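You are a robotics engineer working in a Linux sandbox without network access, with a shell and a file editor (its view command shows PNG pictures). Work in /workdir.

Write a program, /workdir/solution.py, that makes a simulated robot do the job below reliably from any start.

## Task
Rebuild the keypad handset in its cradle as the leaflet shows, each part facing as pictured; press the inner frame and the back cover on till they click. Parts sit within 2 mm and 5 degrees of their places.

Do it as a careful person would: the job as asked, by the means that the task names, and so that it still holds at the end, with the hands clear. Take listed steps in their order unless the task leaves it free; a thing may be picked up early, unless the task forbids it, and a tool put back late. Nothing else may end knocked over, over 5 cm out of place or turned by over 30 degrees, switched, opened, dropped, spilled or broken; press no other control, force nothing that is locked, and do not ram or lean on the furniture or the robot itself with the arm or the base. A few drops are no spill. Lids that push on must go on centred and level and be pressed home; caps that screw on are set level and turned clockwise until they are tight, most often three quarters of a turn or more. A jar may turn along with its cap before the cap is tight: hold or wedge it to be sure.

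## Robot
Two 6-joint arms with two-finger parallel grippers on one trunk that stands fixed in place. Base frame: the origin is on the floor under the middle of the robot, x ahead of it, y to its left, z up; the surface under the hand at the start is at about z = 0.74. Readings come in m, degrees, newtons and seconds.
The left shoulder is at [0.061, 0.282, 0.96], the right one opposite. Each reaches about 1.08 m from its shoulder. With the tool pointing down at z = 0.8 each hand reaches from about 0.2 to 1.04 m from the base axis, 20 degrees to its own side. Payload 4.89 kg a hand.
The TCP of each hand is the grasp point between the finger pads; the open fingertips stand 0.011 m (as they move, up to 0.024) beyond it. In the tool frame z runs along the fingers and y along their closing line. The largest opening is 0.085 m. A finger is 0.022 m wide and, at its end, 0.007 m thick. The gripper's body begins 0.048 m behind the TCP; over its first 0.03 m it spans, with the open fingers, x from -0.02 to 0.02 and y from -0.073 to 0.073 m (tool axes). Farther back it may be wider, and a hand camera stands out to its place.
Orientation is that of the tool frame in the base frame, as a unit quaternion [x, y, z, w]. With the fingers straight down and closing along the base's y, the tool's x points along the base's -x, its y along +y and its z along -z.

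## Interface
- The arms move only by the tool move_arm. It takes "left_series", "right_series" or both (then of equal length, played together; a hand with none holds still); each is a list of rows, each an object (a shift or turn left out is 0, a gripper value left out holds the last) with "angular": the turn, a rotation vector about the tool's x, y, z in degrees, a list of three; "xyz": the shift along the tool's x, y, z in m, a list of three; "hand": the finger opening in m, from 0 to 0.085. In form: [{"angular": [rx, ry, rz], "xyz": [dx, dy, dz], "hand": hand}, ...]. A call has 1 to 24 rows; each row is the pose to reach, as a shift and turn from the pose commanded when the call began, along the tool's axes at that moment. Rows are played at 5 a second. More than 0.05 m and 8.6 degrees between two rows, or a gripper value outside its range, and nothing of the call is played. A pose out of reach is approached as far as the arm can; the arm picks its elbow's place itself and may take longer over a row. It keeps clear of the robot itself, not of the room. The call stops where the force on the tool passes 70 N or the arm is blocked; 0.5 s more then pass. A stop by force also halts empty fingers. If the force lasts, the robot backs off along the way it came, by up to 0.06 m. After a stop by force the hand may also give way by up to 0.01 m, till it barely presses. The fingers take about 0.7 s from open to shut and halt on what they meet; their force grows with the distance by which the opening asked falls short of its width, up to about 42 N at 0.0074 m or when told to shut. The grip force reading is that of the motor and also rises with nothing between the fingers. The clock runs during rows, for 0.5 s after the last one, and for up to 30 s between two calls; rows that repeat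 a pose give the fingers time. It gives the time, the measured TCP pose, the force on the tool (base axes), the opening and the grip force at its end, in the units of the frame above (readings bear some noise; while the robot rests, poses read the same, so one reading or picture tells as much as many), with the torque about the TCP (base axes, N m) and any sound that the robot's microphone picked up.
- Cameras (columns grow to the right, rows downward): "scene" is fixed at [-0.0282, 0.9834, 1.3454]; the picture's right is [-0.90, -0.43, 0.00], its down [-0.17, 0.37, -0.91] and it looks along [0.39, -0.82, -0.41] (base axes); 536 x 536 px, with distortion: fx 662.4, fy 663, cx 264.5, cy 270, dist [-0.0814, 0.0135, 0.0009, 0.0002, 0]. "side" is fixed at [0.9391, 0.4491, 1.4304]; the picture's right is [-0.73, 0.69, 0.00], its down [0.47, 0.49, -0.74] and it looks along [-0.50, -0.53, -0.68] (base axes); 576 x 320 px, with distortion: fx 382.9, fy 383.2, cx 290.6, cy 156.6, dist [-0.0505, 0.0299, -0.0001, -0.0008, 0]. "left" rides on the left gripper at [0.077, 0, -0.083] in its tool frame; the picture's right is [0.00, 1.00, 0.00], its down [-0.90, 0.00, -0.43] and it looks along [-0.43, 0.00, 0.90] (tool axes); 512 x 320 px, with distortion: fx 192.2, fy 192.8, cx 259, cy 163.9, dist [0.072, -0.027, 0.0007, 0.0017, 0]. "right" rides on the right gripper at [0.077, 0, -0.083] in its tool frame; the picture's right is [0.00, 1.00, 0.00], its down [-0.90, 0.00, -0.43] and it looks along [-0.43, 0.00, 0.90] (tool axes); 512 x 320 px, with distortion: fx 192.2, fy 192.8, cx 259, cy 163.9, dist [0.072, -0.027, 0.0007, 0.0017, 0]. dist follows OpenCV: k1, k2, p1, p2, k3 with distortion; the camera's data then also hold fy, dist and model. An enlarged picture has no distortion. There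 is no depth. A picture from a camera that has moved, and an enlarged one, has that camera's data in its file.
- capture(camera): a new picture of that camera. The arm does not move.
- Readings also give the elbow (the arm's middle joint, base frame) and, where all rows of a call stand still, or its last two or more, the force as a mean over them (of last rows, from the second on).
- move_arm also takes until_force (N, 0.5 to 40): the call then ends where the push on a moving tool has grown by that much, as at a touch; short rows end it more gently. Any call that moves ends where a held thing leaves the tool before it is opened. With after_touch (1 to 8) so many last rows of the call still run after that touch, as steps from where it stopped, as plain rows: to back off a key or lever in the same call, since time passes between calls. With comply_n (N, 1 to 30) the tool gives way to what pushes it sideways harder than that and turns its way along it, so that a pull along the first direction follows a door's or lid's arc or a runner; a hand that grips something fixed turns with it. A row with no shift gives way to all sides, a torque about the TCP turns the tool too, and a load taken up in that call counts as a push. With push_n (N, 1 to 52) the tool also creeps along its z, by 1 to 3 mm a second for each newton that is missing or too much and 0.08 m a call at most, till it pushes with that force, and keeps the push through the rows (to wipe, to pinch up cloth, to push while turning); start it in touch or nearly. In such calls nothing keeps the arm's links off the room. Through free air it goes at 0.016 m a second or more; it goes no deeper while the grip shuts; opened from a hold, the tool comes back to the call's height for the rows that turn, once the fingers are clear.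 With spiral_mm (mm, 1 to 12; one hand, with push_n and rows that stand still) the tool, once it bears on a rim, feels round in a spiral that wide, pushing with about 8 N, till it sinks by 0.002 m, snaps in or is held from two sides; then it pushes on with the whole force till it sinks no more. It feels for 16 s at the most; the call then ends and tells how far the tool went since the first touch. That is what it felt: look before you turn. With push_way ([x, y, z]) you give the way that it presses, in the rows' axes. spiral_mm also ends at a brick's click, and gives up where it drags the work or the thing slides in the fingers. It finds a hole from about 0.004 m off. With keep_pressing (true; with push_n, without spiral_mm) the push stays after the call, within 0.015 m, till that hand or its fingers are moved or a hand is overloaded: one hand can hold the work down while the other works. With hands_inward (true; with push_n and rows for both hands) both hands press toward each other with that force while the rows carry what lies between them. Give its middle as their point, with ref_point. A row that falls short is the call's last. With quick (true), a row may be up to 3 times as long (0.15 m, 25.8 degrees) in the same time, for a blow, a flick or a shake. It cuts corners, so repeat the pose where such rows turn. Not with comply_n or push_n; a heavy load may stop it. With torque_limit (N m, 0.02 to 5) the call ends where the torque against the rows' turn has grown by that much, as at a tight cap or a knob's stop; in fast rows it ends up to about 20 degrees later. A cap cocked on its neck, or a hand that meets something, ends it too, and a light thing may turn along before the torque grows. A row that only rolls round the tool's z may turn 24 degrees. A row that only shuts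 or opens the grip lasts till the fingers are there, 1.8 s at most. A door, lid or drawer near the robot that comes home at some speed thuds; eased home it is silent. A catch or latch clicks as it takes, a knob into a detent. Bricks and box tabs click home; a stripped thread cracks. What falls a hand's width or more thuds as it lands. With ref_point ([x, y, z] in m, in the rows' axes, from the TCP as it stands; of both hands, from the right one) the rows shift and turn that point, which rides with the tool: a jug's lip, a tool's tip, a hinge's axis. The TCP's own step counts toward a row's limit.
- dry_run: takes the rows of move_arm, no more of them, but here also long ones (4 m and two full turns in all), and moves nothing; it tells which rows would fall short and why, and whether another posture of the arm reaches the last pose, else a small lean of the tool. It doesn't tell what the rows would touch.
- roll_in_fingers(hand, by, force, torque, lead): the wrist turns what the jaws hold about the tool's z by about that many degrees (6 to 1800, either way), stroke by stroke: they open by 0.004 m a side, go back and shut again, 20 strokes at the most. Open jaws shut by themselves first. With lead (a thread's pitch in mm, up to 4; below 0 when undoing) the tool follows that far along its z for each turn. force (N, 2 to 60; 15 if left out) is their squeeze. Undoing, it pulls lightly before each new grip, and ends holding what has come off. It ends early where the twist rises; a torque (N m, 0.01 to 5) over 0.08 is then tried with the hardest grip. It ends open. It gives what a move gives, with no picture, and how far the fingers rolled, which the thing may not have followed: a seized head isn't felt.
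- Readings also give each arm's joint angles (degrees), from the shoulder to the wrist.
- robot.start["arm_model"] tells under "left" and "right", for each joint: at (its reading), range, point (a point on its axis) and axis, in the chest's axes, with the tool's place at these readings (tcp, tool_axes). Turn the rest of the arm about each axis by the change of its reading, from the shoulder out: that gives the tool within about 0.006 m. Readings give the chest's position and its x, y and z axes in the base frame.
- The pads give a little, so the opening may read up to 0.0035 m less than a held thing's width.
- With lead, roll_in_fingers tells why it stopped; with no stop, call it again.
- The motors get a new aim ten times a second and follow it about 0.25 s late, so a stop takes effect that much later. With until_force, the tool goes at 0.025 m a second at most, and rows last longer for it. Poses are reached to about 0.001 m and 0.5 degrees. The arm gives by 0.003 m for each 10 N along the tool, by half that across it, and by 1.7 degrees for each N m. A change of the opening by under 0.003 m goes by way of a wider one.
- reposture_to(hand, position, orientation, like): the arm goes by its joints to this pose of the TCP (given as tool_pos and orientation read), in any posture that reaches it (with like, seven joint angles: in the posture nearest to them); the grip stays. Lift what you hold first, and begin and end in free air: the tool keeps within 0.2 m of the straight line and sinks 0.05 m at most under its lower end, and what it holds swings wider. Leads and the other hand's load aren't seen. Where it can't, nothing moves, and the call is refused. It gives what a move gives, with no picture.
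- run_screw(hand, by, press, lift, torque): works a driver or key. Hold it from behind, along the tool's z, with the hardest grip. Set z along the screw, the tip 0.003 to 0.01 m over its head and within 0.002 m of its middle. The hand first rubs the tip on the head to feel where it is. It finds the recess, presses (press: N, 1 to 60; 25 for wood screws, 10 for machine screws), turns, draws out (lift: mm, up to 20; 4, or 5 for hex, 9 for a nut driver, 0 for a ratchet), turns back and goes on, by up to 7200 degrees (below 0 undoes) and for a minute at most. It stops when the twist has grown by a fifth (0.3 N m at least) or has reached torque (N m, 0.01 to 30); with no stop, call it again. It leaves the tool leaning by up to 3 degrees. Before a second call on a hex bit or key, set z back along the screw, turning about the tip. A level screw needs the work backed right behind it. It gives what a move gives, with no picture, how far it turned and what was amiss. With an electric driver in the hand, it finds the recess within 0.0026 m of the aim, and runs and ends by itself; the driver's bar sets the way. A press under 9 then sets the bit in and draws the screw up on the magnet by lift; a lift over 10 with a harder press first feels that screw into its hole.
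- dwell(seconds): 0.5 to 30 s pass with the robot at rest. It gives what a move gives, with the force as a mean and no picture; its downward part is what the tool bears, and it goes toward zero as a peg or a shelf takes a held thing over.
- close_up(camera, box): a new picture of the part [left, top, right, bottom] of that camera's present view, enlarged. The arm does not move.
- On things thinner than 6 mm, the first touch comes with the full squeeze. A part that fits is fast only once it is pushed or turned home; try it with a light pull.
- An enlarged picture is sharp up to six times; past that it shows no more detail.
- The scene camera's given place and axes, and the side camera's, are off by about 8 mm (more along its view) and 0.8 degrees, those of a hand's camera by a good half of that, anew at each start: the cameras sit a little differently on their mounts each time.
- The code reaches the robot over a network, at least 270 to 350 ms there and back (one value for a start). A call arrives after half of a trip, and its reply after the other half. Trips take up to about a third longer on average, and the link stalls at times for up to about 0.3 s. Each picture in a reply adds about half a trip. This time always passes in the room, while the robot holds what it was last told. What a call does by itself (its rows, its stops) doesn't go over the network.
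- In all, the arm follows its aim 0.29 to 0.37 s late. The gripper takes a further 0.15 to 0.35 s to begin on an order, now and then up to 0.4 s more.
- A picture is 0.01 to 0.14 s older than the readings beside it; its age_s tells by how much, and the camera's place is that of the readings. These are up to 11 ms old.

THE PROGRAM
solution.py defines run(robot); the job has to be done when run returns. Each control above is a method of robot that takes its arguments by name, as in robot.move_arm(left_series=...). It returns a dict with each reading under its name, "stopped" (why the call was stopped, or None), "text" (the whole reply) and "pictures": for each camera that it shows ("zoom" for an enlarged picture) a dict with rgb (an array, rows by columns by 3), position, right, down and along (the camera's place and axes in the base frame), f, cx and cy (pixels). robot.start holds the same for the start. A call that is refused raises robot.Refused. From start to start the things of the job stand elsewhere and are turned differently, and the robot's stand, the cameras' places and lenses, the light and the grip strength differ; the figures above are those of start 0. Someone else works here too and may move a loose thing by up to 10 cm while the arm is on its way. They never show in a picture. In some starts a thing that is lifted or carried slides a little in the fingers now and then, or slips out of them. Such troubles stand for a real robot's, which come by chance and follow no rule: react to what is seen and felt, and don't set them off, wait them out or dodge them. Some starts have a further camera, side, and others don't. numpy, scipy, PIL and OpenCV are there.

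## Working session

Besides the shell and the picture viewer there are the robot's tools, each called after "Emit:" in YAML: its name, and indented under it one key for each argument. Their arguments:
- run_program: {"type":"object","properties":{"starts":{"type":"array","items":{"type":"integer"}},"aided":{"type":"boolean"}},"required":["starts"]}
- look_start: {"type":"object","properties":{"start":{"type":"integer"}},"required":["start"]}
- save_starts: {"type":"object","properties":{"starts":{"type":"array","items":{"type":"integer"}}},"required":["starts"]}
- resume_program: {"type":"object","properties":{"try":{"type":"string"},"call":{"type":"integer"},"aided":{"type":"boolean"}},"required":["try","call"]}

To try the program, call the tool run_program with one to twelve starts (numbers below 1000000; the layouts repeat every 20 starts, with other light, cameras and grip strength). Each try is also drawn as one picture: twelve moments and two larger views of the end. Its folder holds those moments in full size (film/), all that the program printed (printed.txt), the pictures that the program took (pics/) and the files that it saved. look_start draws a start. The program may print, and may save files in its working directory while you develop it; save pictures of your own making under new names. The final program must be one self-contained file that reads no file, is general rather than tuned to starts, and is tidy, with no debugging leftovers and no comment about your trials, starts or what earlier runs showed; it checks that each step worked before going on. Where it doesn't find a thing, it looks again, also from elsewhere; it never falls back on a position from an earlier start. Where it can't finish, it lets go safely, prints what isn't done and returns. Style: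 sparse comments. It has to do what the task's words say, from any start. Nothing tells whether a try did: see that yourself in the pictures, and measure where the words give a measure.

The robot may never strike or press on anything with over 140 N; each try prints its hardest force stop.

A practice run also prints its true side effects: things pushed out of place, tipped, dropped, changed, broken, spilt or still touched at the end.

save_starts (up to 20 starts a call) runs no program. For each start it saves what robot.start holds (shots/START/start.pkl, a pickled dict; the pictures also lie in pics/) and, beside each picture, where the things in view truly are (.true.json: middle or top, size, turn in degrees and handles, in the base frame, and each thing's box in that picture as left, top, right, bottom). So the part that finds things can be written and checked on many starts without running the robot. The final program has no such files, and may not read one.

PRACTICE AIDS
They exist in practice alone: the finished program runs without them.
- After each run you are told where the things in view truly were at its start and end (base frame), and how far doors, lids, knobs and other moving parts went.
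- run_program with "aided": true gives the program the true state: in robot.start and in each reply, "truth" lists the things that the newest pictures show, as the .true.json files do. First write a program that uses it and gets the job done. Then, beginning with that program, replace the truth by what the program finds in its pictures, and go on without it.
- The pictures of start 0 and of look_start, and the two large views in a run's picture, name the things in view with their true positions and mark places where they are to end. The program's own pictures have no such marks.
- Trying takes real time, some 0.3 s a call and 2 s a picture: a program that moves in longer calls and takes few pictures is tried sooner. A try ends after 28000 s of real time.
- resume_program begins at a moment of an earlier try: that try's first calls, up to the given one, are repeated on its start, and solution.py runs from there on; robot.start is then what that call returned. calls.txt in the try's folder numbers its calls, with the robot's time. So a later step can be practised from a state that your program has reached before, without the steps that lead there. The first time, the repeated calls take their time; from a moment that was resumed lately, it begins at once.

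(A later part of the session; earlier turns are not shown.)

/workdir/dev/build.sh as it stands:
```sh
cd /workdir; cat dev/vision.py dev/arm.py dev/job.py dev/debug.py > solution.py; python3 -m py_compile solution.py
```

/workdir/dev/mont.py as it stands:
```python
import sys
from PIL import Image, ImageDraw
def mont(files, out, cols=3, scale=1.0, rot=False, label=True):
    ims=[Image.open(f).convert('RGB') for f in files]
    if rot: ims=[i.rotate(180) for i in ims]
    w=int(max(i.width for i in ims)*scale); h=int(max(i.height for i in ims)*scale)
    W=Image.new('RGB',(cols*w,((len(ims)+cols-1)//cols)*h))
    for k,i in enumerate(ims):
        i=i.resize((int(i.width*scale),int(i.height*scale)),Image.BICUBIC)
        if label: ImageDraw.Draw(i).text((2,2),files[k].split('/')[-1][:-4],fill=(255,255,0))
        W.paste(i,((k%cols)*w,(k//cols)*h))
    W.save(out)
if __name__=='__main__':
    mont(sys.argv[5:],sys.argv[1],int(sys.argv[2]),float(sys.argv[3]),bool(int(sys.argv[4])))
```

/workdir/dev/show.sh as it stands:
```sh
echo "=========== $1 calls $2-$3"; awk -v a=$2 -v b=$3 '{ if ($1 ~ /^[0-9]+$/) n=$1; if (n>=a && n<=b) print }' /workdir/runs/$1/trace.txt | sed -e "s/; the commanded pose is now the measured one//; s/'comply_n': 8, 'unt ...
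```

```bash
cd /workdir; sh dev/show.sh 017_start12 262 273; sh dev/show.sh 017_start14 283 294; sh dev/show.sh 017_start7 334 356;  sh dev/show.sh 017_start6 358 381 | grep -v TRUE; sh dev/show.sh 018_start8 92 99
```

```text
=========== 017_start12 calls 262-273
262 close_up {'right', 'box': [221, 167, 307, 221]} []
      TRUE orange sim card [409.  49. 781.] (-90.0, 0)
263 411.7 right 2 [0.9  1.13 5.7 ] [0.32 0.13 0.42] None {C} -> [408.3  49.8 797.2] [-0.2, 1.0, -1.2] 0.0155 8.8 []
264 413.1 right 2 [0.06 0.21 0.3 ] [0. 0. 0.] None {C} -> [408.2  49.9 796.3] [0.1, 0.3, 0.5] 0.0155 8.3 []
265 415.0 right 5 [0. 0. 0.] [0. 0. 0.] None {'push_n': 2.5} -> [408.   49.9 795. ] [1.6, 0.0, 2.6] 0.0155 8.8 []
266 417.0 right 5 [0. 0. 0.] [0. 0. 0.] None {'push_n': 2.5} -> [407.9  49.8 795. ] [1.7, 0.3, 3.2] 0.0155 8.5 []
267 close_up {'right', 'box': [221, 167, 307, 221]} []
      TRUE square phone camera [460.  50. 771.] (-89.0, 0)
      TRUE orange sim card [408.  50. 773.] (-90.0, 1)
268 418.9 right 2 [0. 0. 0.] [0. 0. 0.] 0.018 {} -> [407.7  50.1 795. ] [-0.2, 0.0, 1.7] 0.0177 0.0 []
269 420.6 right 4 [  0.02  -0.07 -12.  ] [0. 0. 0.] None {C} -> [407.6  49.9 805.8] [-0.7, -0.5, -0.4] 0.0177 0.1 []
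270 close_up {'right', 'box': [221, 157, 307, 211]} []
      TRUE small black earpiece [461.  51. 765.] (-90.0, 0)
      TRUE square phone camera [460.  51. 772.] (-89.0, 0)
      TRUE orange sim card [408.  52. 771.] (-90.0, 5)
271 422.2 right 1 [-0.   -0.04 -8.22] [0. 0. 0.] None {} -> [408.2  50.1 814.4] [0.0, 0.0, 0.9] 0.0177 0.1 []
272 424.0 right 4 [-45.35   0.11  -5.33] [-0.34 -0.11 -0.23] 0.07 {} -> [453.   49.6 818.5] [0.5, 0.3, 0.4] 0.0701 0.0 []
273 close_up {'right', 'box': [214, 90, 314, 153]} []
[262 v78 410s] in hand <[-0.02 -0.06  0.  ] [ 0.   -0.   -0.04]> 0.53 15.50
[264 v78 413s] hover True [ 0.03 -0.31  4.8 ]
[267 v79 417s] in hand <[-0.01  0.07  0.  ] [ 0.   -0.   -0.04]> 0.58 15.50
[267 v79 417s] down <[-0.22 -0.43  3.38] [-0.29 -0.03 -0.13]> [1.7 0.3 3.2] 1
[273 v81 424s] RESULT SIM card <[-0.49  1.44  0.78] [ 3.68 -1.   -0.71]> 0.91
[273 v81 424s] MISS it did not sit in its place
=========== 017_start14 calls 283-294
283 432.3 right 3 [ 0.07 -0.11 -6.57] [ 0.1  -0.17  0.  ] None {} -> [373.9  50.5 805.5] [-0.1, 0.4, 0.2] 0.0198 12.3 []
284 close_up {'right', 'box': [217, 171, 302, 224]} []
      TRUE white keypad [387.  50. 765.] (-90.0, 0)
      TRUE gold loudspeaker [371.  50. 783.] (-90.0, 1)
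285 434.1 right 2 [0.9  0.05 5.11] [0. 0. 0.] None {C} -> [372.8  50.8 800.9] [0.1, 0.3, 0.2] 0.0198 11.9 []
286 436.0 right 5 [0. 0. 0.] [0. 0. 0.] None {'push_n': 2.5} -> [372.9  51.  800.4] [-0.3, -0.9, 2.0] 0.0198 12.2 []
287 437.9 right 5 [0. 0. 0.] [0. 0. 0.] None {'push_n': 2.5} -> [372.9  51.1 800.4] [-0.9, 0.9, 1.6] 0.0198 12.3 []
288 close_up {'right', 'box': [217, 171, 302, 224]} []
      TRUE gold loudspeaker [370.  51. 778.] (-90.0, 1)
289 439.8 right 2 [0. 0. 0.] [0. 0. 0.] 0.023 {} -> [372.9  50.9 800.3] [-0.8, 0.5, 1.9] 0.0233 0.2 []
290 441.5 right 4 [  0.05   0.02 -12.  ] [0. 0. 0.] None {C} -> [372.9  50.7 811.7] [1.4, 0.4, 0.7] 0.0233 0.1 []
291 close_up {'right', 'box': [216, 157, 302, 210]} []
      TRUE white keypad [387.  49. 765.] (-90.0, 0)
      TRUE gold loudspeaker [370.  51. 772.] (-86.0, 5)
      TRUE grey inner frame [414.  50. 772.] (-89.0, 0)
292 443.1 right 1 [ 0.01  0.01 -2.28] [0. 0. 0.] None {} -> [372.7  49.6 813.7] [0.3, 0.0, -0.1] 0.0233 0.1 []
293 444.9 right 4 [-42.96   0.06  -5.31] [ 0.11 -0.34  0.8 ] 0.07 {} -> [415.4  51.7 819.2] [0.1, 0.1, -0.4] 0.07 0.0 []
294 close_up {'right', 'box': [215, 99, 300, 152]} []
[284 v86 432s] in hand <[-0.  0.  0.] [ 0.   -0.   -0.07]> 1.00 19.80
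[285 v86 434s] hover True [-0.13  0.28  7.21]
[288 v87 438s] in hand <[0. 0. 0.] [ 0.   -0.   -0.06]> 1.00 19.80
[288 v87 438s] down <[-0.16  0.55  6.78] [ 0.12  0.17 -0.12]> [-0.9  0.9  1.6] 1
[294 v89 445s] RESULT loudspeaker <[-0.36  0.96  1.62] [ 5.68 -0.17  3.92]> 1.00
[294 v89 445s] MISS it did not sit in its place
=========== 017_start7 calls 334-356
334 close_up {'right', 'box': [89, 97, 403, 293]} []
      TRUE blue back cover [414.  50. 791.] (-90.0, 0)
335 546.2 right 2 [ 0.33 -0.12  6.22] [0. 0. 0.] None {C} -> [414.1  50.6 803.5] [-0.5, 1.3, -0.3] 0.0495 6.6 []
336 548.2 right 5 [0. 0. 0.] [0. 0. 0.] None {'push_n': 2.5} -> [413.4  50.4 798.8] [-0.8, -0.3, 0.6] 0.0495 6.3 []
337 550.2 right 5 [0. 0. 0.] [0. 0. 0.] None {'push_n': 2.5} -> [413.7  50.4 794.4] [0.2, 0.2, 0.4] 0.0495 6.7 []
338 552.3 right 5 [0. 0. 0.] [0. 0. 0.] None {'push_n': 2.5} -> [413.8  50.6 790.4] [0.4, 0.1, 1.4] 0.0495 6.4 []
339 554.3 right 5 [0. 0. 0.] [0. 0. 0.] None {'push_n': 2.5} -> [413.7  50.6 790.4] [0.1, -0.2, 2.3] 0.0495 6.1 []
340 close_up {'right', 'box': [89, 97, 403, 293]} []
      TRUE small black earpiece [462.  51. 765.] (-90.0, 0)
      TRUE green main board [413.  51. 768.] (-90.0, 0)
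      TRUE yellow battery [409.  51. 773.] (-90.0, 0)
      TRUE blue back cover [414.  50. 771.] (-90.0, 0)
341 556.4 right 2 [0. 0. 0.] [0. 0. 0.] 0.053 {} -> [413.5  50.3 789.7] [-0.4, -0.5, -0.7] 0.0535 0.0 []
342 558.2 right 4 [  0.05   0.02 -12.  ] [0. 0. 0.] None {C} -> [413.7  50.5 802. ] [0.9, 0.2, 0.0] 0.0535 0.1 []
343 close_up {'right', 'box': [106, 97, 387, 273]} []
      TRUE yellow battery [409.  51. 774.] (-90.0, 0)
344 560.1 right 1 [  0.05   0.04 -12.15] [0. 0. 0.] None {} -> [413.3  50.2 814.3] [-0.9, -0.9, -0.5] 0.0535 0.1 []
345 562.0 right 4 [-44.81   0.36 -16.77] [ 0.11 -0.23 -0.23] 0.07 {} -> [458.4  49.7 830.1] [-0.3, 0.0, 0.4] 0.071 0.0 []
346 close_up {'right', 'box': [83, 0, 414, 207]} []
347 565.0 right 4 [45.14  0.47 16.4 ] [-0.05  0.3  -0.08] 0.0 {} -> [413.2  51.  814.1] [0.0, 0.9, 0.0] 0.0 22.2 []
348 566.6 right 3 [-0.01 -0.67  8.55] [0. 0. 0.] None {C} -> [413.1  49.7 805.9] [1.0, 0.0, 0.1] 0.0 22.5 []
349 568.7 right 5 [0. 0. 0.] [0. 0. 0.] None {'push_n': 3} -> [413.2  50.  801.7] [-0.4, 0.0, 3.6] 0.0 18.0 []
350 570.7 right 5 [0. 0. 0.] [0. 0. 0.] None {'push_n': 3} -> [413.2  50.  801.7] [-0.7, -0.1, 2.7] 0.0 17.8 []
351 573.4 right 8 [0. 0. 0.] [0. 0. 0.] None {'push_n': 8} -> [413.3  50.1 801.5] [-2.0, -2.0, 6.6] 0.0 18.2 []
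352 576.1 right 8 [0. 0. 0.] [0. 0. 0.] None {'push_n': 15} -> [413.4  50.2 801.2] [-3.1, -2.4, 14.5] 0.0 17.8 []
353 578.7 right 8 [0. 0. 0.] [0. 0. 0.] None {'push_n': 25} -> [413.5  50.5 801. ] [-3.3, -4.7, 25.9] 0.0 17.9 []
354 581.3 right 8 [0. 0. 0.] [0. 0. 0.] None {'push_n': 40} -> [413.7  50.7 800.8] [-6.2, -7.2, 40.5] 0.0 18.3 []
355 583.3 right 5 [0. 0. 0.] [0. 0. 0.] None {'push_n': 2} -> [413.5  50.6 801.8] [1.0, 0.4, 2.7] 0.0 18.4 []
356 585.6 right 6 [  0.03   0.06 -15.  ] [0. 0. 0.] None {} -> [413.1  49.5 814.9] [-0.2, -0.3, 0.1] 0.0 22.0 []
[334 v98 544s] in hand <[-0.02  0.03 -0.  ] [ 0.   -0.    0.01]> 0.66 49.50
[335 v98 546s] hover True [ 0.32  0.19 14.2 ]
[340 v99 554s] in hand <[ 0.32  0.01 -0.  ] [ 0.   -0.   -0.03]> 0.68 49.50
[340 v99 554s] down <[ 0.15 -0.07  0.34] [ 0.17  0.17 -0.1 ]> [ 0.1 -0.2  2.3] 1
[346 v101 562s] RESULT back cover <[ 0.11 -0.03 -0.08] [ 0.31  0.12 -0.11]> 0.83
[351 v101 573s] press 8 [-2.  -2.   6.6] [ 0.12 -0.24 -0.05] 0
[352 v101 576s] press 15 [-3.1 -2.4 14.5] [ 0.22 -0.14 -0.35] 0
[353 v101 579s] press 25 [-3.3 -4.7 25.9] [ 0.32  0.16 -0.55] 0
[354 v101 581s] press 40 [-6.2 -7.2 40.5] [ 0.52  0.36 -0.75] 0
[356 v101 586s] STOPPED it did not click
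=========== 017_start6 calls 358-381
358 534.2 right 5 [0. 0. 0.] [0. 0. 0.] None {'push_n': 2.5} -> [611.2  50.2 798.8] [0.9, -0.8, 1.5] 0.0499 7.4 []
359 536.2 right 5 [0. 0. 0.] [0. 0. 0.] None {'push_n': 2.5} -> [611.   50.5 797. ] [0.5, 0.5, 2.3] 0.0499 7.8 []
360 538.1 right 5 [0. 0. 0.] [0. 0. 0.] None {'push_n': 2.5} -> [611.   50.2 795.7] [0.9, 0.1, 1.0] 0.0499 7.4 []
361 540.1 right 5 [0. 0. 0.] [0. 0. 0.] None {'push_n': 2.5} -> [611.   50.4 794.5] [2.9, -0.3, 0.5] 0.0499 7.7 []
362 542.0 right 5 [0. 0. 0.] [0. 0. 0.] None {'push_n': 2.5} -> [611.   50.3 794. ] [3.1, 0.8, 1.3] 0.0499 7.8 []
363 544.0 right 5 [0. 0. 0.] [0. 0. 0.] None {'push_n': 2.5} -> [610.8  50.3 793.9] [2.6, -0.1, 2.8] 0.0499 7.7 []
364 close_up {'right', 'box': [113, 103, 414, 291]} []
365 546.3 right 3 [ -1.09   0.17 -16.47] [0.26 4.13 0.16] None {} -> [611.   49.2 809.7] [0.7, -0.9, 0.4] 0.0499 7.9 []
366 close_up {'right', 'box': [106, 101, 421, 297]} []
367 548.2 right 2 [-1.06  1.4   5.74] [0. 0. 0.] None {C} -> [611.8  50.8 804. ] [-0.2, 0.5, 0.5] 0.0499 7.9 []
368 550.1 right 5 [0. 0. 0.] [0. 0. 0.] None {'push_n': 2.5} -> [612.   50.8 798.6] [1.2, 0.5, 0.2] 0.0499 7.3 []
369 552.0 right 5 [0. 0. 0.] [0. 0. 0.] None {'push_n': 2.5} -> [611.8  50.2 796.9] [1.9, 0.3, 0.6] 0.0499 7.7 []
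370 553.9 right 5 [0. 0. 0.] [0. 0. 0.] None {'push_n': 2.5} -> [611.9  50.  793.2] [2.5, 0.9, 1.6] 0.0499 7.9 []
371 555.8 right 5 [0. 0. 0.] [0. 0. 0.] None {'push_n': 2.5} -> [611.6  50.3 791.9] [2.7, 0.3, 1.7] 0.0499 7.8 []
372 557.7 right 5 [0. 0. 0.] [0. 0. 0.] None {'push_n': 2.5} -> [611.6  50.3 791. ] [3.6, 0.0, 0.6] 0.0499 7.5 []
373 559.6 right 5 [0. 0. 0.] [0. 0. 0.] None {'push_n': 2.5} -> [611.5  50.3 790.9] [3.2, 0.7, 1.1] 0.0499 7.7 []
374 561.5 right 5 [0. 0. 0.] [0. 0. 0.] None {'push_n': 2.5} -> [611.5  50.2 790.9] [2.9, 0.7, 2.3] 0.0499 7.4 []
375 close_up {'right', 'box': [106, 101, 421, 297]} []
376 563.4 right 2 [0. 0. 0.] [0. 0. 0.] 0.053 {} -> [610.9  51.  789.1] [0.2, 0.3, -0.4] 0.0535 0.1 []
377 565.1 right 4 [  0.77  -0.14 -11.97] [0. 0. 0.] None {C} -> [611.   51.3 801.5] [-0.6, -0.3, -2.0] 0.0535 0.0 []
378 close_up {'right', 'box': [122, 103, 402, 279]} []
379 566.7 right 1 [  0.85  -0.14 -12.7 ] [0. 0. 0.] None {} -> [611.  51. 814.] [-0.3, 0.5, -0.2] 0.0535 0.0 []
380 568.5 right 4 [-45.02  -0.88 -19.85] [-0.69 -3.67  0.11] 0.07 {} -> [656.3  48.5 830.4] [-0.9, -0.2, 1.3] 0.0709 0.0 []
381 close_up {'right', 'box': [102, 0, 434, 208]} []
[364 v101 544s] in hand <[-1.08 -0.45  0.  ] [-0.   -0.   -0.03]> 0.11 49.90
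[364 v101 544s] SLID <[0.69 0.01 0.29] [ 0.4  -3.96 -0.05]> 0.76
[364 v101 544s] down <[ 0.82 -0.08  4.12] [ 0.28 -4.13  0.17]> [ 2.6 -0.1  2.8] 1
[366 v102 546s] in hand <[ 0.04  0.01 -0.  ] [ 0.   -0.   -0.04]> 0.78 49.90
[367 v102 548s] hover True [-0.02  0.21 14.2 ]
[375 v103 562s] in hand <[ 0.09 -0.01 -0.  ] [ 0.   -0.    0.12]> 0.65 49.90
[375 v103 562s] down <[-0.24 -0.2   1.03] [0.24 0.05 0.05]> [2.9 0.7 2.3] 1
[381 v105 568s] RESULT back cover <[-1.83 -0.17  1.24] [ 0.32 -0.54  0.06]> 0.62
[381 v105 568s] RESULT again back cover <[-1.83 -0.17  1.24] [ 0.32 -0.54  0.06]> 0.62
[381 v105 568s] MISS it did not sit in its place
=========== 018_start8 calls 92-99
92 152.6 left 8 [ -53.76  109.55 -146.75] [-0.11 -0.46  0.11] 0.085 {} -> [514.3 254.6 958.5] [0.6, 0.5, -0.7] 0.0851 0.0 []
93 close_up {'left', 'box': [65, 0, 447, 239]} []
      TRUE white keypad [463. 145. 756.] (-90.0, 0)
94 156.5 left 7 [-42.51  40.29 137.96] [0.03 0.05 0.07] 0.07 {} -> [560.7 295.3 822.1] [-0.3, -0.3, 0.1] 0.0707 0.2 []
95 close_up {'left', 'box': [103, 2, 407, 192]} []
96 158.5 left 2 [47.73  0.01  8.22] [0.02 0.06 0.14] 0.052 {} -> [510.5 296.5 813.1] [-0.1, 0.1, 0.3] 0.0525 0.0 []
97 160.0 left 3 [-2.19 -1.25 31.8 ] [0.   0.23 0.22] 0.052 {} -> [513.6 295.1 780.4] [0.1, -1.2, 0.3] 0.0525 0.2 []
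98 close_up {'left', 'box': [123, 108, 386, 272]} []
99 162.5 left 5 [ -0.04   0.02 -33.56] [0. 0. 0.] None {} -> [513.8 293.6 813.7] [-0.4, 0.7, -0.1] 0.0525 0.1 []
[93 v31 153s] ---- main board ((0.84 [511.91 294.95 754.98] 0) (0.57 [465.24 136.62 754.98] 8) (0.54 [571.91 146.62 754.98] 96))
[95 v32 156s] inspect ((<[512.82 295.26 755.26] [ 0.  -0.  -0.1]> 0.96 0.81) (<[506.45 295.21 755.61] [ -0.    -0.   179.32]> 0.17 0.51))
[98 v33 160s] before <[512.79 294.72 755.18] [ 0.36  0.02 -0.07]> 0.44
[98 v33 160s] MISS main board it is no longer where it was seen
```

```bash
cd /workdir; A=runs/017_start12; B=runs/017_start14; C=runs/018_start8; python3 dev/mont.py /tmp/m.png 4 1.0 0 $A/v078.png $A/v079.png $A/v080.png $A/v081.png $B/v086.png $B/v087.png $B/v088.png $B/v089.png runs/017_start8/v034.png runs/017_start8/v035.png $C/v032.png $C/v033.png runs/017_start6/v101.png runs/017_start6/v103.png runs/017_start6/v105.png runs/018_start0/v044.png
```

```text
(no output)
```

View /tmp/m.png

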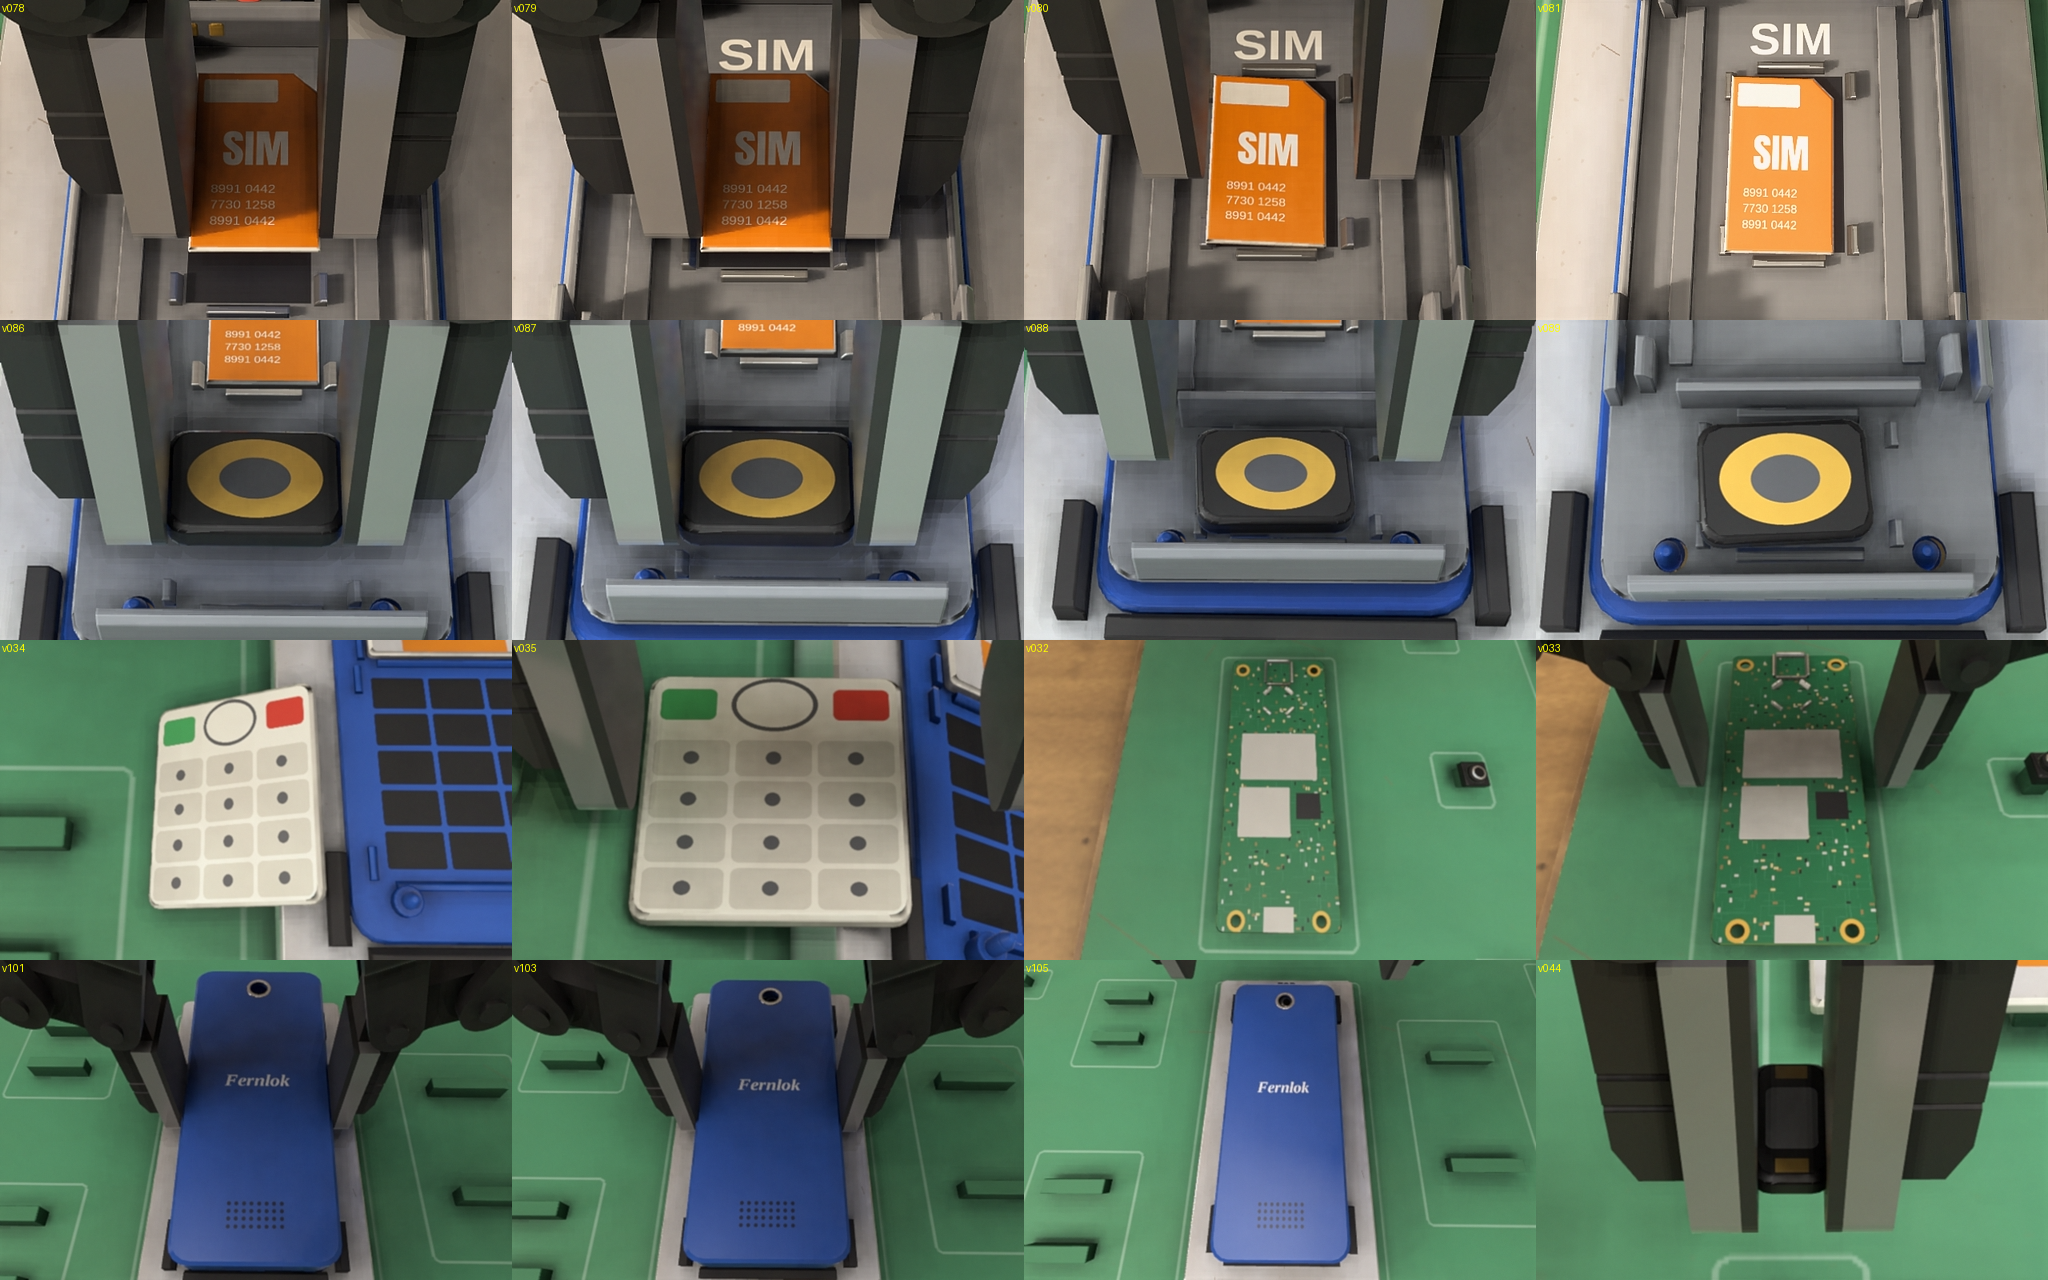

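```bash
cd /workdir && sh dev/build.sh && wc -l dev/*.py solution.py && cat dev/vision.py
```

```text
   153 dev/arm.py
    81 dev/base.py
    33 dev/cal0.py
    64 dev/debug.py
    48 dev/e1.py
    29 dev/e2.py
    30 dev/e3.py
    27 dev/geo.py
   346 dev/job.py
   219 dev/job_v1.py
    14 dev/mont.py
    20 dev/ov.py
    14 dev/stitch.py
    12 dev/t1.py
    10 dev/t2.py
    30 dev/t3.py
    19 dev/t4.py
   331 dev/vision.py
   894 solution.py
  2374 total
"""Rebuilds the keypad handset in its cradle. Lengths are in mm, angles in degrees."""
import cv2
import numpy as np
from scipy.ndimage import gaussian_filter1d
from scipy.optimize import least_squares
from scipy.spatial.transform import Rotation


# ---------------------------------------------------------------- geometry

class Pose:
    def __init__(self, p=(0, 0, 0), R=np.eye(3)):
        self.p, self.R = np.array(p, float), np.array(R, float)

    def __mul__(self, other):
        return Pose(self.R @ other.p + self.p, self.R @ other.R)

    def __call__(self, points):
        return np.asarray(points, float) @ self.R.T + self.p

    def inv(self):
        return Pose(-self.R.T @ self.p, self.R.T)

    def moved(self, x=0.0, y=0.0, z=0.0):
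        return Pose(self.p + (x, y, z), self.R)

    @property
    def yaw(self):
        return np.degrees(np.arctan2(self.R[1, 0] - self.R[0, 1], self.R[0, 0] + self.R[1, 1]))

    @property
    def tilt(self):
        return np.degrees(np.arccos(np.clip(self.R[2, 2], -1, 1)))

    @property
    def turn(self):
        return Rotation.from_matrix(self.R).as_rotvec(degrees=True)


def pose(x=0.0, y=0.0, z=0.0, rx=0.0, ry=0.0, rz=0.0):
    return Pose((x, y, z), Rotation.from_rotvec((rx, ry, rz), degrees=True).as_matrix())


def wrap(angle, period=360.0):
    return (angle + period / 2) % period - period / 2


def norm(v):
    return float(np.linalg.norm(v))


# ---------------------------------------------------------------- the parts
# A part's frame has x toward the handset's top, y to the left, and z up from its underside.

MAT, BLUE, DARK, GOLD = (95, 160, 115), (62, 98, 185), (58, 58, 58), (240, 195, 100)
WHITE, ORANGE, RED, GREY = (235, 232, 220), (235, 145, 60), (228, 85, 72), (130, 130, 130)


def box(x, y, lx, ly, corner=0.0):
    a, b = lx / 2, ly / 2
    ring = [(a, b - corner), (a - corner, b), (corner - a, b), (-a, b - corner)]
    return np.array(ring + [(-u, -v) for u, v in ring]) + (x, y)


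def oval(x, y, rx, ry=None):
    t = np.linspace(0, 2 * np.pi, 48, endpoint=False)
    return np.stack([x + rx * np.cos(t), y + (ry or rx) * np.sin(t)], 1)


class Part:
    """Coloured patches (outline, height, colour, sharp); the first is the part's own outline."""

    def __init__(self, name, size, patches, period=360, rim=None):
        self.name, self.size, self.patches, self.period = name, np.array(size, float), patches, period
        self.face = patches[0][1]
        self.radius = norm(self.size[:2]) / 2
        self.rim, self.mark = rim, self
        self._sample_edges()

    def paint(self, scale, yaw=0.0, margin=2.0):
        turn = pose(rz=yaw).R[:2, :2]
        half = np.ceil((np.abs(self.patches[0][0] @ turn.T).max(0) + margin) * scale).astype(int)
        rows, cols = 2 * half + 1
        fine = 4
        image = np.full((rows * fine, cols * fine, 3), MAT, np.uint8)
        mask = np.zeros(image.shape[:2], np.uint8)
        for outline, _, colour, _ in self.patches:
            corners = (outline @ turn.T * scale + half + 0.5) * fine - 0.5
            corners = [np.round(corners[:, ::-1] * 16).astype(np.int32)]
            cv2.fillPoly(image, corners, colour, shift=4)
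            cv2.fillPoly(mask, corners, 255, shift=4)
        shrink = lambda a: cv2.resize(a, (cols, rows), interpolation=cv2.INTER_AREA).astype(np.float32)
        return shrink(image), shrink(mask) / 255, half

    def _sample_edges(self):
        image, _, half = self.paint(8)
        colour_at = lambda q: image[tuple(np.round(q * 8 + half).astype(int).T)]
        found = []
        for index, (outline, z, _, sharp) in enumerate(self.patches):
            if not sharp:
                continue
            closed = np.vstack([outline, outline[:1]])
            way = np.r_[0, np.cumsum(np.linalg.norm(np.diff(closed, axis=0), axis=1))]
            at = lambda s: np.stack([np.interp(s % way[-1], way, closed[:, k]) for k in (0, 1)], 1)
            s = np.arange(0.1, way[-1], np.clip(way[-1] / 50, 0.5, 2.0))
            q, before, after = at(s), at(s - 0.35), at(s + 0.35)
            tangent = (after - before) / np.linalg.norm(after - before, axis=1)[:, None]
            normal = tangent[:, ::-1] * (1, -1)
            step = colour_at(q - 0.35 * normal) - colour_at(q + 0.35 * normal)
            keep = (np.linalg.norm(before + after - 2 * q, axis=1) < 0.15) & (np.linalg.norm(step, axis=1) > 30)
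            found.append(np.c_[q, np.full(len(q), z), normal, np.zeros(len(q)), step, np.full(len(q), index)][keep])
        found = np.vstack(found)
        self.points, self.normals, self.steps, self.owner = found[:, :3], found[:, 3:6], found[:, 6:9], found[:, 9]

    def edges_from(self, eye):
        """Edge points as seen from eye, and which are clear: a wall shows its foot or its top, or mirrors."""
        points, clear = self.points.copy(), np.ones(len(self.points), bool)
        if self.rim:
            own = self.owner == 0
            facing = np.einsum('ij,ij->i', eye - points, self.normals)[own] / abs(eye[2])
            points[own, 2] = np.where(facing > 0, *self.rim)
            clear[own] = (facing < 0.02) | (facing > 0.3) | (self.face < 10)
        return points, clear


SHELL = Part('front shell', (116, 50, 9), [
    (box(0, 0, 116, 50, 3), 2.0, BLUE, False), (box(19.55, 0, 38.8, 32.9, 0.2), 2.0, DARK, True),
    (box(48.5, 0, 1.8, 10), 2.0, DARK, False)] + [
    (box(-10.1 - 7.9 * i, y, 6.8, 11, 0.3), 2.0, DARK, True) for i in range(5) for y in (-12, 0, 12)])
EARPIECE = Part('earpiece', (8, 15, 2.6), [
    (box(0, 0, 8, 15, 1.3), 2.6, DARK, False), (box(0, 0, 5.2, 7.6, 0.4), 2.6, (195, 195, 192), True)] + [
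    (box(0, y, 3.3, 1.65), 2.6, GOLD, True) for y in (-5.8, 5.8)], period=180)
DISPLAY = Part('display', (44, 36, 2.8), [
    (box(0, 0, 44, 36, 0.5), 2.8, (208, 206, 200), True), (box(-15.5, 0, 11.9, 22), 2.8, ORANGE, True),
    (box(-12.55, 0, 2.7, 17.1), 2.8, (230, 190, 100), False), (box(3, 0, 6.4, 18.2), 2.8, (250, 250, 248), True),
    (box(3.2, 0, 4.6, 15.6), 2.8, (150, 150, 148), False), (box(12.5, 0, 4, 20.5), 2.8, (155, 154, 150), False)],
    rim=(0.3, 2.4))
KEYPAD = Part('keypad', (42, 38, 2.8), [
    (box(0, 0, 42, 38, 1.5), 2.8, WHITE, False), (box(15.1, 13, 5.9, 8.4, 0.5), 2.8, (80, 175, 100), True),
    (box(15.1, -13, 5.9, 8.4, 0.5), 2.8, RED, True), (oval(15.2, 0, 5.1, 6.5), 2.8, GREY, False),
    (oval(15.2, 0, 4.4, 5.8), 2.8, WHITE, True)] + [
    (oval(5.2 - 7.27 * i, y, 1.15), 2.8, (115, 115, 115), True) for i in range(4) for y in (-12, 0, 12)])
PINS = [(49, 17), (49, -17), (-51, 15), (-51, -15)]
BOARD = Part('main board', (108.4, 44, 1.2), [
    (box(0.15, 0, 108.4, 44, 1.5), 1.2, (62, 135, 82), False), (box(7.7, 0, 19.7, 31.7, 0.3), 1.2, WHITE, True),
    (box(-14.6, 5.65, 18.6, 20.3, 0.3), 1.2, WHITE, True), (box(-12.4, -11.95, 9.9, 9.7), 1.2, DARK, True),
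    (box(-50.35, 0, 7.4, 10.6), 1.2, WHITE, True)] + [
    (oval(x, y, 3.15), 1.2, GOLD, True) for x, y in PINS] + [
    (oval(x, y, 1.9), 1.2, (45, 85, 60), False) for x, y in PINS])
MOTOR = Part('vibration motor', (12, 12, 3.2), [
    (oval(0, 0, 6), 3.2, (205, 205, 200), False), (oval(0, 0, 4.45), 3.2, RED, True)], period=0)
RING = [(oval(0, 0, 2.58), 6.7, (140, 135, 130), True), (oval(0, 0, 2.02), 6.7, (35, 35, 35), True)]
CAMERA = Part('camera', (10, 10, 6.7), [(box(0, 0, 9.8, 9.8, 0.5), 4.2, (45, 45, 45), True)] + RING,
              period=90, rim=(0.2, 3.9))
# Its black body does not show between the fingers or in its socket.
CAMERA.mark = Part('lens', (10, 10, 6.7), [(box(0, 0, 9.8, 9.8, 0.5), 4.2, (45, 45, 45), False)] + RING, period=0)
FRAME = Part('inner frame', (112, 46, 8), [
    (box(0, 0, 112, 46, 2.5), 1.0, GREY, False), (box(39.8, 0, 28.8, 16.2), 1.0, (55, 115, 75), False),
    (box(-4.35, 0, 25.2, 15.3), 1.0, (68, 68, 70), True), (box(14.2, 0, 4.8, 12), 1.0, (175, 175, 170), False)] + [
    (box(x, y, 2.6, 2.5), 1.0, GOLD, True) for x in (1.1, -6.8) for y in (-3.95, 0, 3.95)] + [
    (oval(x, y, 1.9), 1.0, (50, 95, 65), True) for x, y in PINS])
SPEAKER = Part('loudspeaker', (14, 20, 3.6), [
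    (box(0, 0, 14, 20, 1.5), 3.6, DARK, False), (oval(0, 0, 5.36, 7.65), 3.6, (220, 178, 85), True),
    (oval(0, 0, 2.8, 4.0), 3.6, (110, 110, 110), True)], period=180)
SIM = Part('SIM card', (25, 15, 0.8), [
    (np.array([(12.5, -4.5), (12.5, 7.5), (-12.5, 7.5), (-12.5, -7.5), (9.5, -7.5)]), 0.8, (250, 155, 65), True),
    (box(9.6, 2.05, 3.4, 8.9, 0.2), 0.8, (250, 248, 245), True), (box(1.2, 0.1, 5, 7.6), 0.8, (252, 215, 180), False)])
BATTERY = Part('battery', (53, 34, 5), [
    (box(0, 0, 53, 34, 0.8), 5.0, DARK, False), (box(-2.3, 0, 47.4, 32.6, 0.4), 5.0, (220, 182, 50), True)] + [
    (box(24.05, y, 2.5, 2.5, 0.2), 5.0, GOLD, True) for y in (12.2, 8.65, 5.1)] + [
    (box(17, -10.4, 5.6, 2.2), 5.0, DARK, True)])
COVER = Part('back cover', (116, 50, 14), [
    (box(0, 0, 116, 50, 3.5), 14.0, BLUE, True), (oval(47.6, 0, 4.62), 14.1, (190, 190, 190), True),
    (oval(47.6, 0, 3.58), 14.1, (30, 40, 45), True), (box(5, 0, 3.6, 22), 14.0, (130, 150, 205), False),
    (box(-43.4, 0, 8.2, 17), 14.0, (58, 84, 150), False)], rim=(0.0, 13.2))


# ---------------------------------------------------------------- seeing

class View:
    """A picture, the pose of the camera that took it, and its lens."""

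    def __init__(self, picture, eye):
        self.rgb, self.eye = picture['rgb'].astype(np.float32), eye
        self.f = np.array([picture['f'], picture.get('fy', picture['f'])])
        self.centre = np.array([picture['cx'], picture['cy']])
        self.dist = picture.get('dist')

    def project(self, points, eye=None):
        q = (eye or self.eye).inv()(points)
        uv = q[..., :2] / np.maximum(q[..., 2:], 1.0)
        if self.dist is not None:
            k1, k2, p1, p2, k3 = self.dist
            x, y = uv[..., 0], uv[..., 1]
            r2 = np.minimum(x * x + y * y, 3.0)
            k = 1 + r2 * (k1 + r2 * (k2 + r2 * k3))
            uv = np.stack([x * k + 2 * p1 * x * y + p2 * (r2 + 2 * x * x),
                           y * k + 2 * p2 * x * y + p1 * (r2 + 2 * y * y)], -1)
        return uv * self.f + self.centre

    def sample(self, points):
        uv = self.project(points).astype(np.float32)
        rows, cols = self.rgb.shape[:2]
        inside = (uv[..., 0] > 0) & (uv[..., 0] < cols - 1) & (uv[..., 1] > 0) & (uv[..., 1] < rows - 1)
        return cv2.remap(self.rgb, uv[..., 0], uv[..., 1], cv2.INTER_LINEAR, borderMode=cv2.BORDER_REPLICATE), inside

    def plan(self, plane, half, scale):
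        """The picture laid onto a plane; rows run along its x and columns along its y."""
        u, v = (np.arange(-round(h * scale), round(h * scale) + 1) / scale for h in half)
        u, v = np.meshgrid(u, v, indexing='ij')
        return self.sample(plane(np.stack([u, v, 0 * u], -1)))


def find_edges(part, place, view, reach):
    """For each edge point in view, the nearest strong step of the right colours across it."""
    points, seen = part.edges_from(place.inv()(view.eye.p))
    tangents = np.cross((0, 0, 1), part.normals)
    pixel = norm(view.eye.p - place.p) / view.f[0]
    gap = max(0.05, pixel / 3)
    blur = max(0.1, 0.8 * pixel)
    across = np.arange(-round((reach + 2 * blur) / gap), round((reach + 2 * blur) / gap) + 1) * gap
    profile = 0.0
    for along in (-0.2, 0.0, 0.2):
        line = (points + along * tangents)[:, None] + across[:, None] * part.normals[:, None]
        colours, inside = view.sample(place(line))
        profile, seen = profile + colours / 3, seen & inside[:, len(across) // 2]
    signal = np.einsum('ijk,ik->ij', profile, part.steps) / (part.steps ** 2).sum(1)[:, None]
    slope = -gaussian_filter1d(signal, blur / gap, axis=1, order=1, mode='nearest') * 3.5 * blur / gap
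    peaks = (slope[:, 1:-1] >= slope[:, :-2]) & (slope[:, 1:-1] > slope[:, 2:]) & (np.abs(across[1:-1]) <= reach)
    merit = np.where(peaks, np.minimum(slope[:, 1:-1], 0.9) * (1 - 0.4 * (across[1:-1] / reach) ** 2), 0)
    best, rows = merit.argmax(1) + 1, np.arange(len(points))
    a, b, c = slope[rows, best - 1], slope[rows, best], slope[rows, best + 1]
    offset = across[best] + gap * np.clip((a - c) / np.minimum(2 * (a - 2 * b + c), -1e-9), -1, 1)
    hit = seen & (merit.max(1) > 0.18)
    at = points + offset[:, None] * part.normals
    uv = view.project(place(at))
    run = view.project(place(at + 0.1 * tangents)) - uv
    normal = run[:, ::-1] * (1, -1) / np.linalg.norm(run, axis=1)[:, None] * pixel
    return points[hit], uv[hit], normal[hit], seen, hit, offset


def misfit(view, edges, place, eye=None):
    points, uv, normal = edges[:3]
    return np.einsum('ij,ij->i', view.project(place(points), eye) - uv, normal)


LEVEL = (30, 30, 0.001, 0.001, 0.001, 30)
FLAT = (30, 30, 10, 0.001, 0.001, 30)
FREE = (30, 30, 10, 10, 10, 30)


def fit(part, guess, views, freedom=LEVEL, reach=2.0):
    """Refines a pose on the part's edges. Gives it with the share of the edges in view that agree."""
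    freedom = np.array(freedom, float)
    if not part.period:
        freedom[3:] = np.minimum(freedom[3:], (2, 2, 0.001))
    x = np.zeros(6)
    for span in (reach, reach / 2, 0.6, 0.4):
        edges = [find_edges(part, guess * pose(*x), view, span) for view in views]
        if sum(len(e[0]) for e in edges) < 8:
            return guess, 0.0

        def errors(y):
            place = guess * pose(*y)
            off = np.concatenate([misfit(v, e, place) for v, e in zip(views, edges)]) / (span / 4)
            return np.r_[off / (1 + off ** 2) ** 0.35, 2 * y / freedom]

        x = least_squares(errors, x, x_scale=np.minimum(freedom, 1), max_nfev=20).x
    place = guess * pose(*x)
    agree = [(np.abs(misfit(v, e, place)) < 0.25).sum() / max(e[3].sum(), 0.3 * len(part.points))
             for v, e in zip(views, edges)]
    return place, float(min(agree))


def match(part, view, plane, half, yaws=None, count=1, scale=None):
    """The best places of the part's face in a plane, as (likeness, pose), by template search."""
    scale = scale or float(np.clip(24 / part.radius, 0.6, 2.5))
    if yaws is None:
        yaws = np.arange(0, part.period or 1, np.clip(200 / part.radius, 4, 15))
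    sharp = max(1, round(view.f[0] / norm(view.eye.p - plane.p) / scale))
    rows, cols = (2 * round((h + part.radius + 3) * scale) + 1 for h in half)
    image, _ = view.plan(plane, ((rows * sharp - 1) / 2 / sharp / scale, (cols * sharp - 1) / 2 / sharp / scale),
                         scale * sharp)
    image = cv2.resize(image, (cols, rows), interpolation=cv2.INTER_AREA)
    image = tones(image)
    best, angle = np.full((rows, cols), -1.0), np.zeros((rows, cols))
    for yaw in yaws:
        template, mask, (r, c) = part.paint(scale, yaw)
        template = tones(cv2.GaussianBlur(template, (0, 0), 0.6))
        weight = np.maximum(mask, 0.35 * cv2.dilate(mask, np.ones((3, 3)), iterations=max(1, round(1.5 * scale))))
        score = np.full((rows, cols), -1.0)
        score[r:rows - r, c:cols - c] = likeness(image, template, weight)
        angle[score > best] = yaw
        best = np.maximum(best, score)
    found = []
    for _ in range(count):
        r, c = np.unravel_index(best.argmax(), best.shape)
        where = plane * pose((r - rows // 2) / scale, (c - cols // 2) / scale, -part.face, rz=angle[r, c])
        found.append((float(best[r, c]), where))
        cv2.circle(best, (int(c), int(r)), round(part.size[:2].min() * scale * 0.7), -1.0, -1)
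    return found


def search(part, guess, view, spread, freedom, leans=((0, 0),), yaws=range(-12, 13, 3)):
    """The best fit near guess, as (pose, share of edges that agree, likeness)."""
    found = []
    for rx, ry in leans:
        plane = guess * pose(rx=rx, ry=ry) * pose(z=part.face)
        alike, place = match(part, view, plane, (spread, spread), yaws if part.period else [0])[0]
        found.append((*fit(part, place, [view], freedom), alike))
    return max(found, key=lambda f: f[1] + f[2] / 2)


def tones(rgb):
    """Log brightness and two colour differences, which light and shade change little."""
    r, g, b = np.moveaxis(np.log(rgb + 25), -1, 0)
    return np.stack([(r + g + b) / 4, r - g, b - g], -1).astype(np.float32)


def likeness(image, template, weight):
    """1 for a perfect match. A change of brightness or colour cast over the whole patch costs little."""
    total = weight.sum()
    slide = lambda a, b: cv2.matchTemplate(np.ascontiguousarray(a), np.ascontiguousarray(b), cv2.TM_CCORR) / total
    mean = (template * weight[..., None]).sum((0, 1)) / total
    centred = template - mean
    spread = ((centred ** 2).sum(-1) * weight).sum() / total
    means = np.stack([slide(image[..., k], weight) for k in range(3)], -1)
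    variance = slide((image ** 2).sum(-1), weight) - (means ** 2).sum(-1)
    error = variance + spread - 2 * slide(image, centred * weight[..., None])
    error += ((means - mean) ** 2 * (0.25, 0.6, 0.6)).sum(-1)
    return 1 - error / (variance + spread + 0.01)
```

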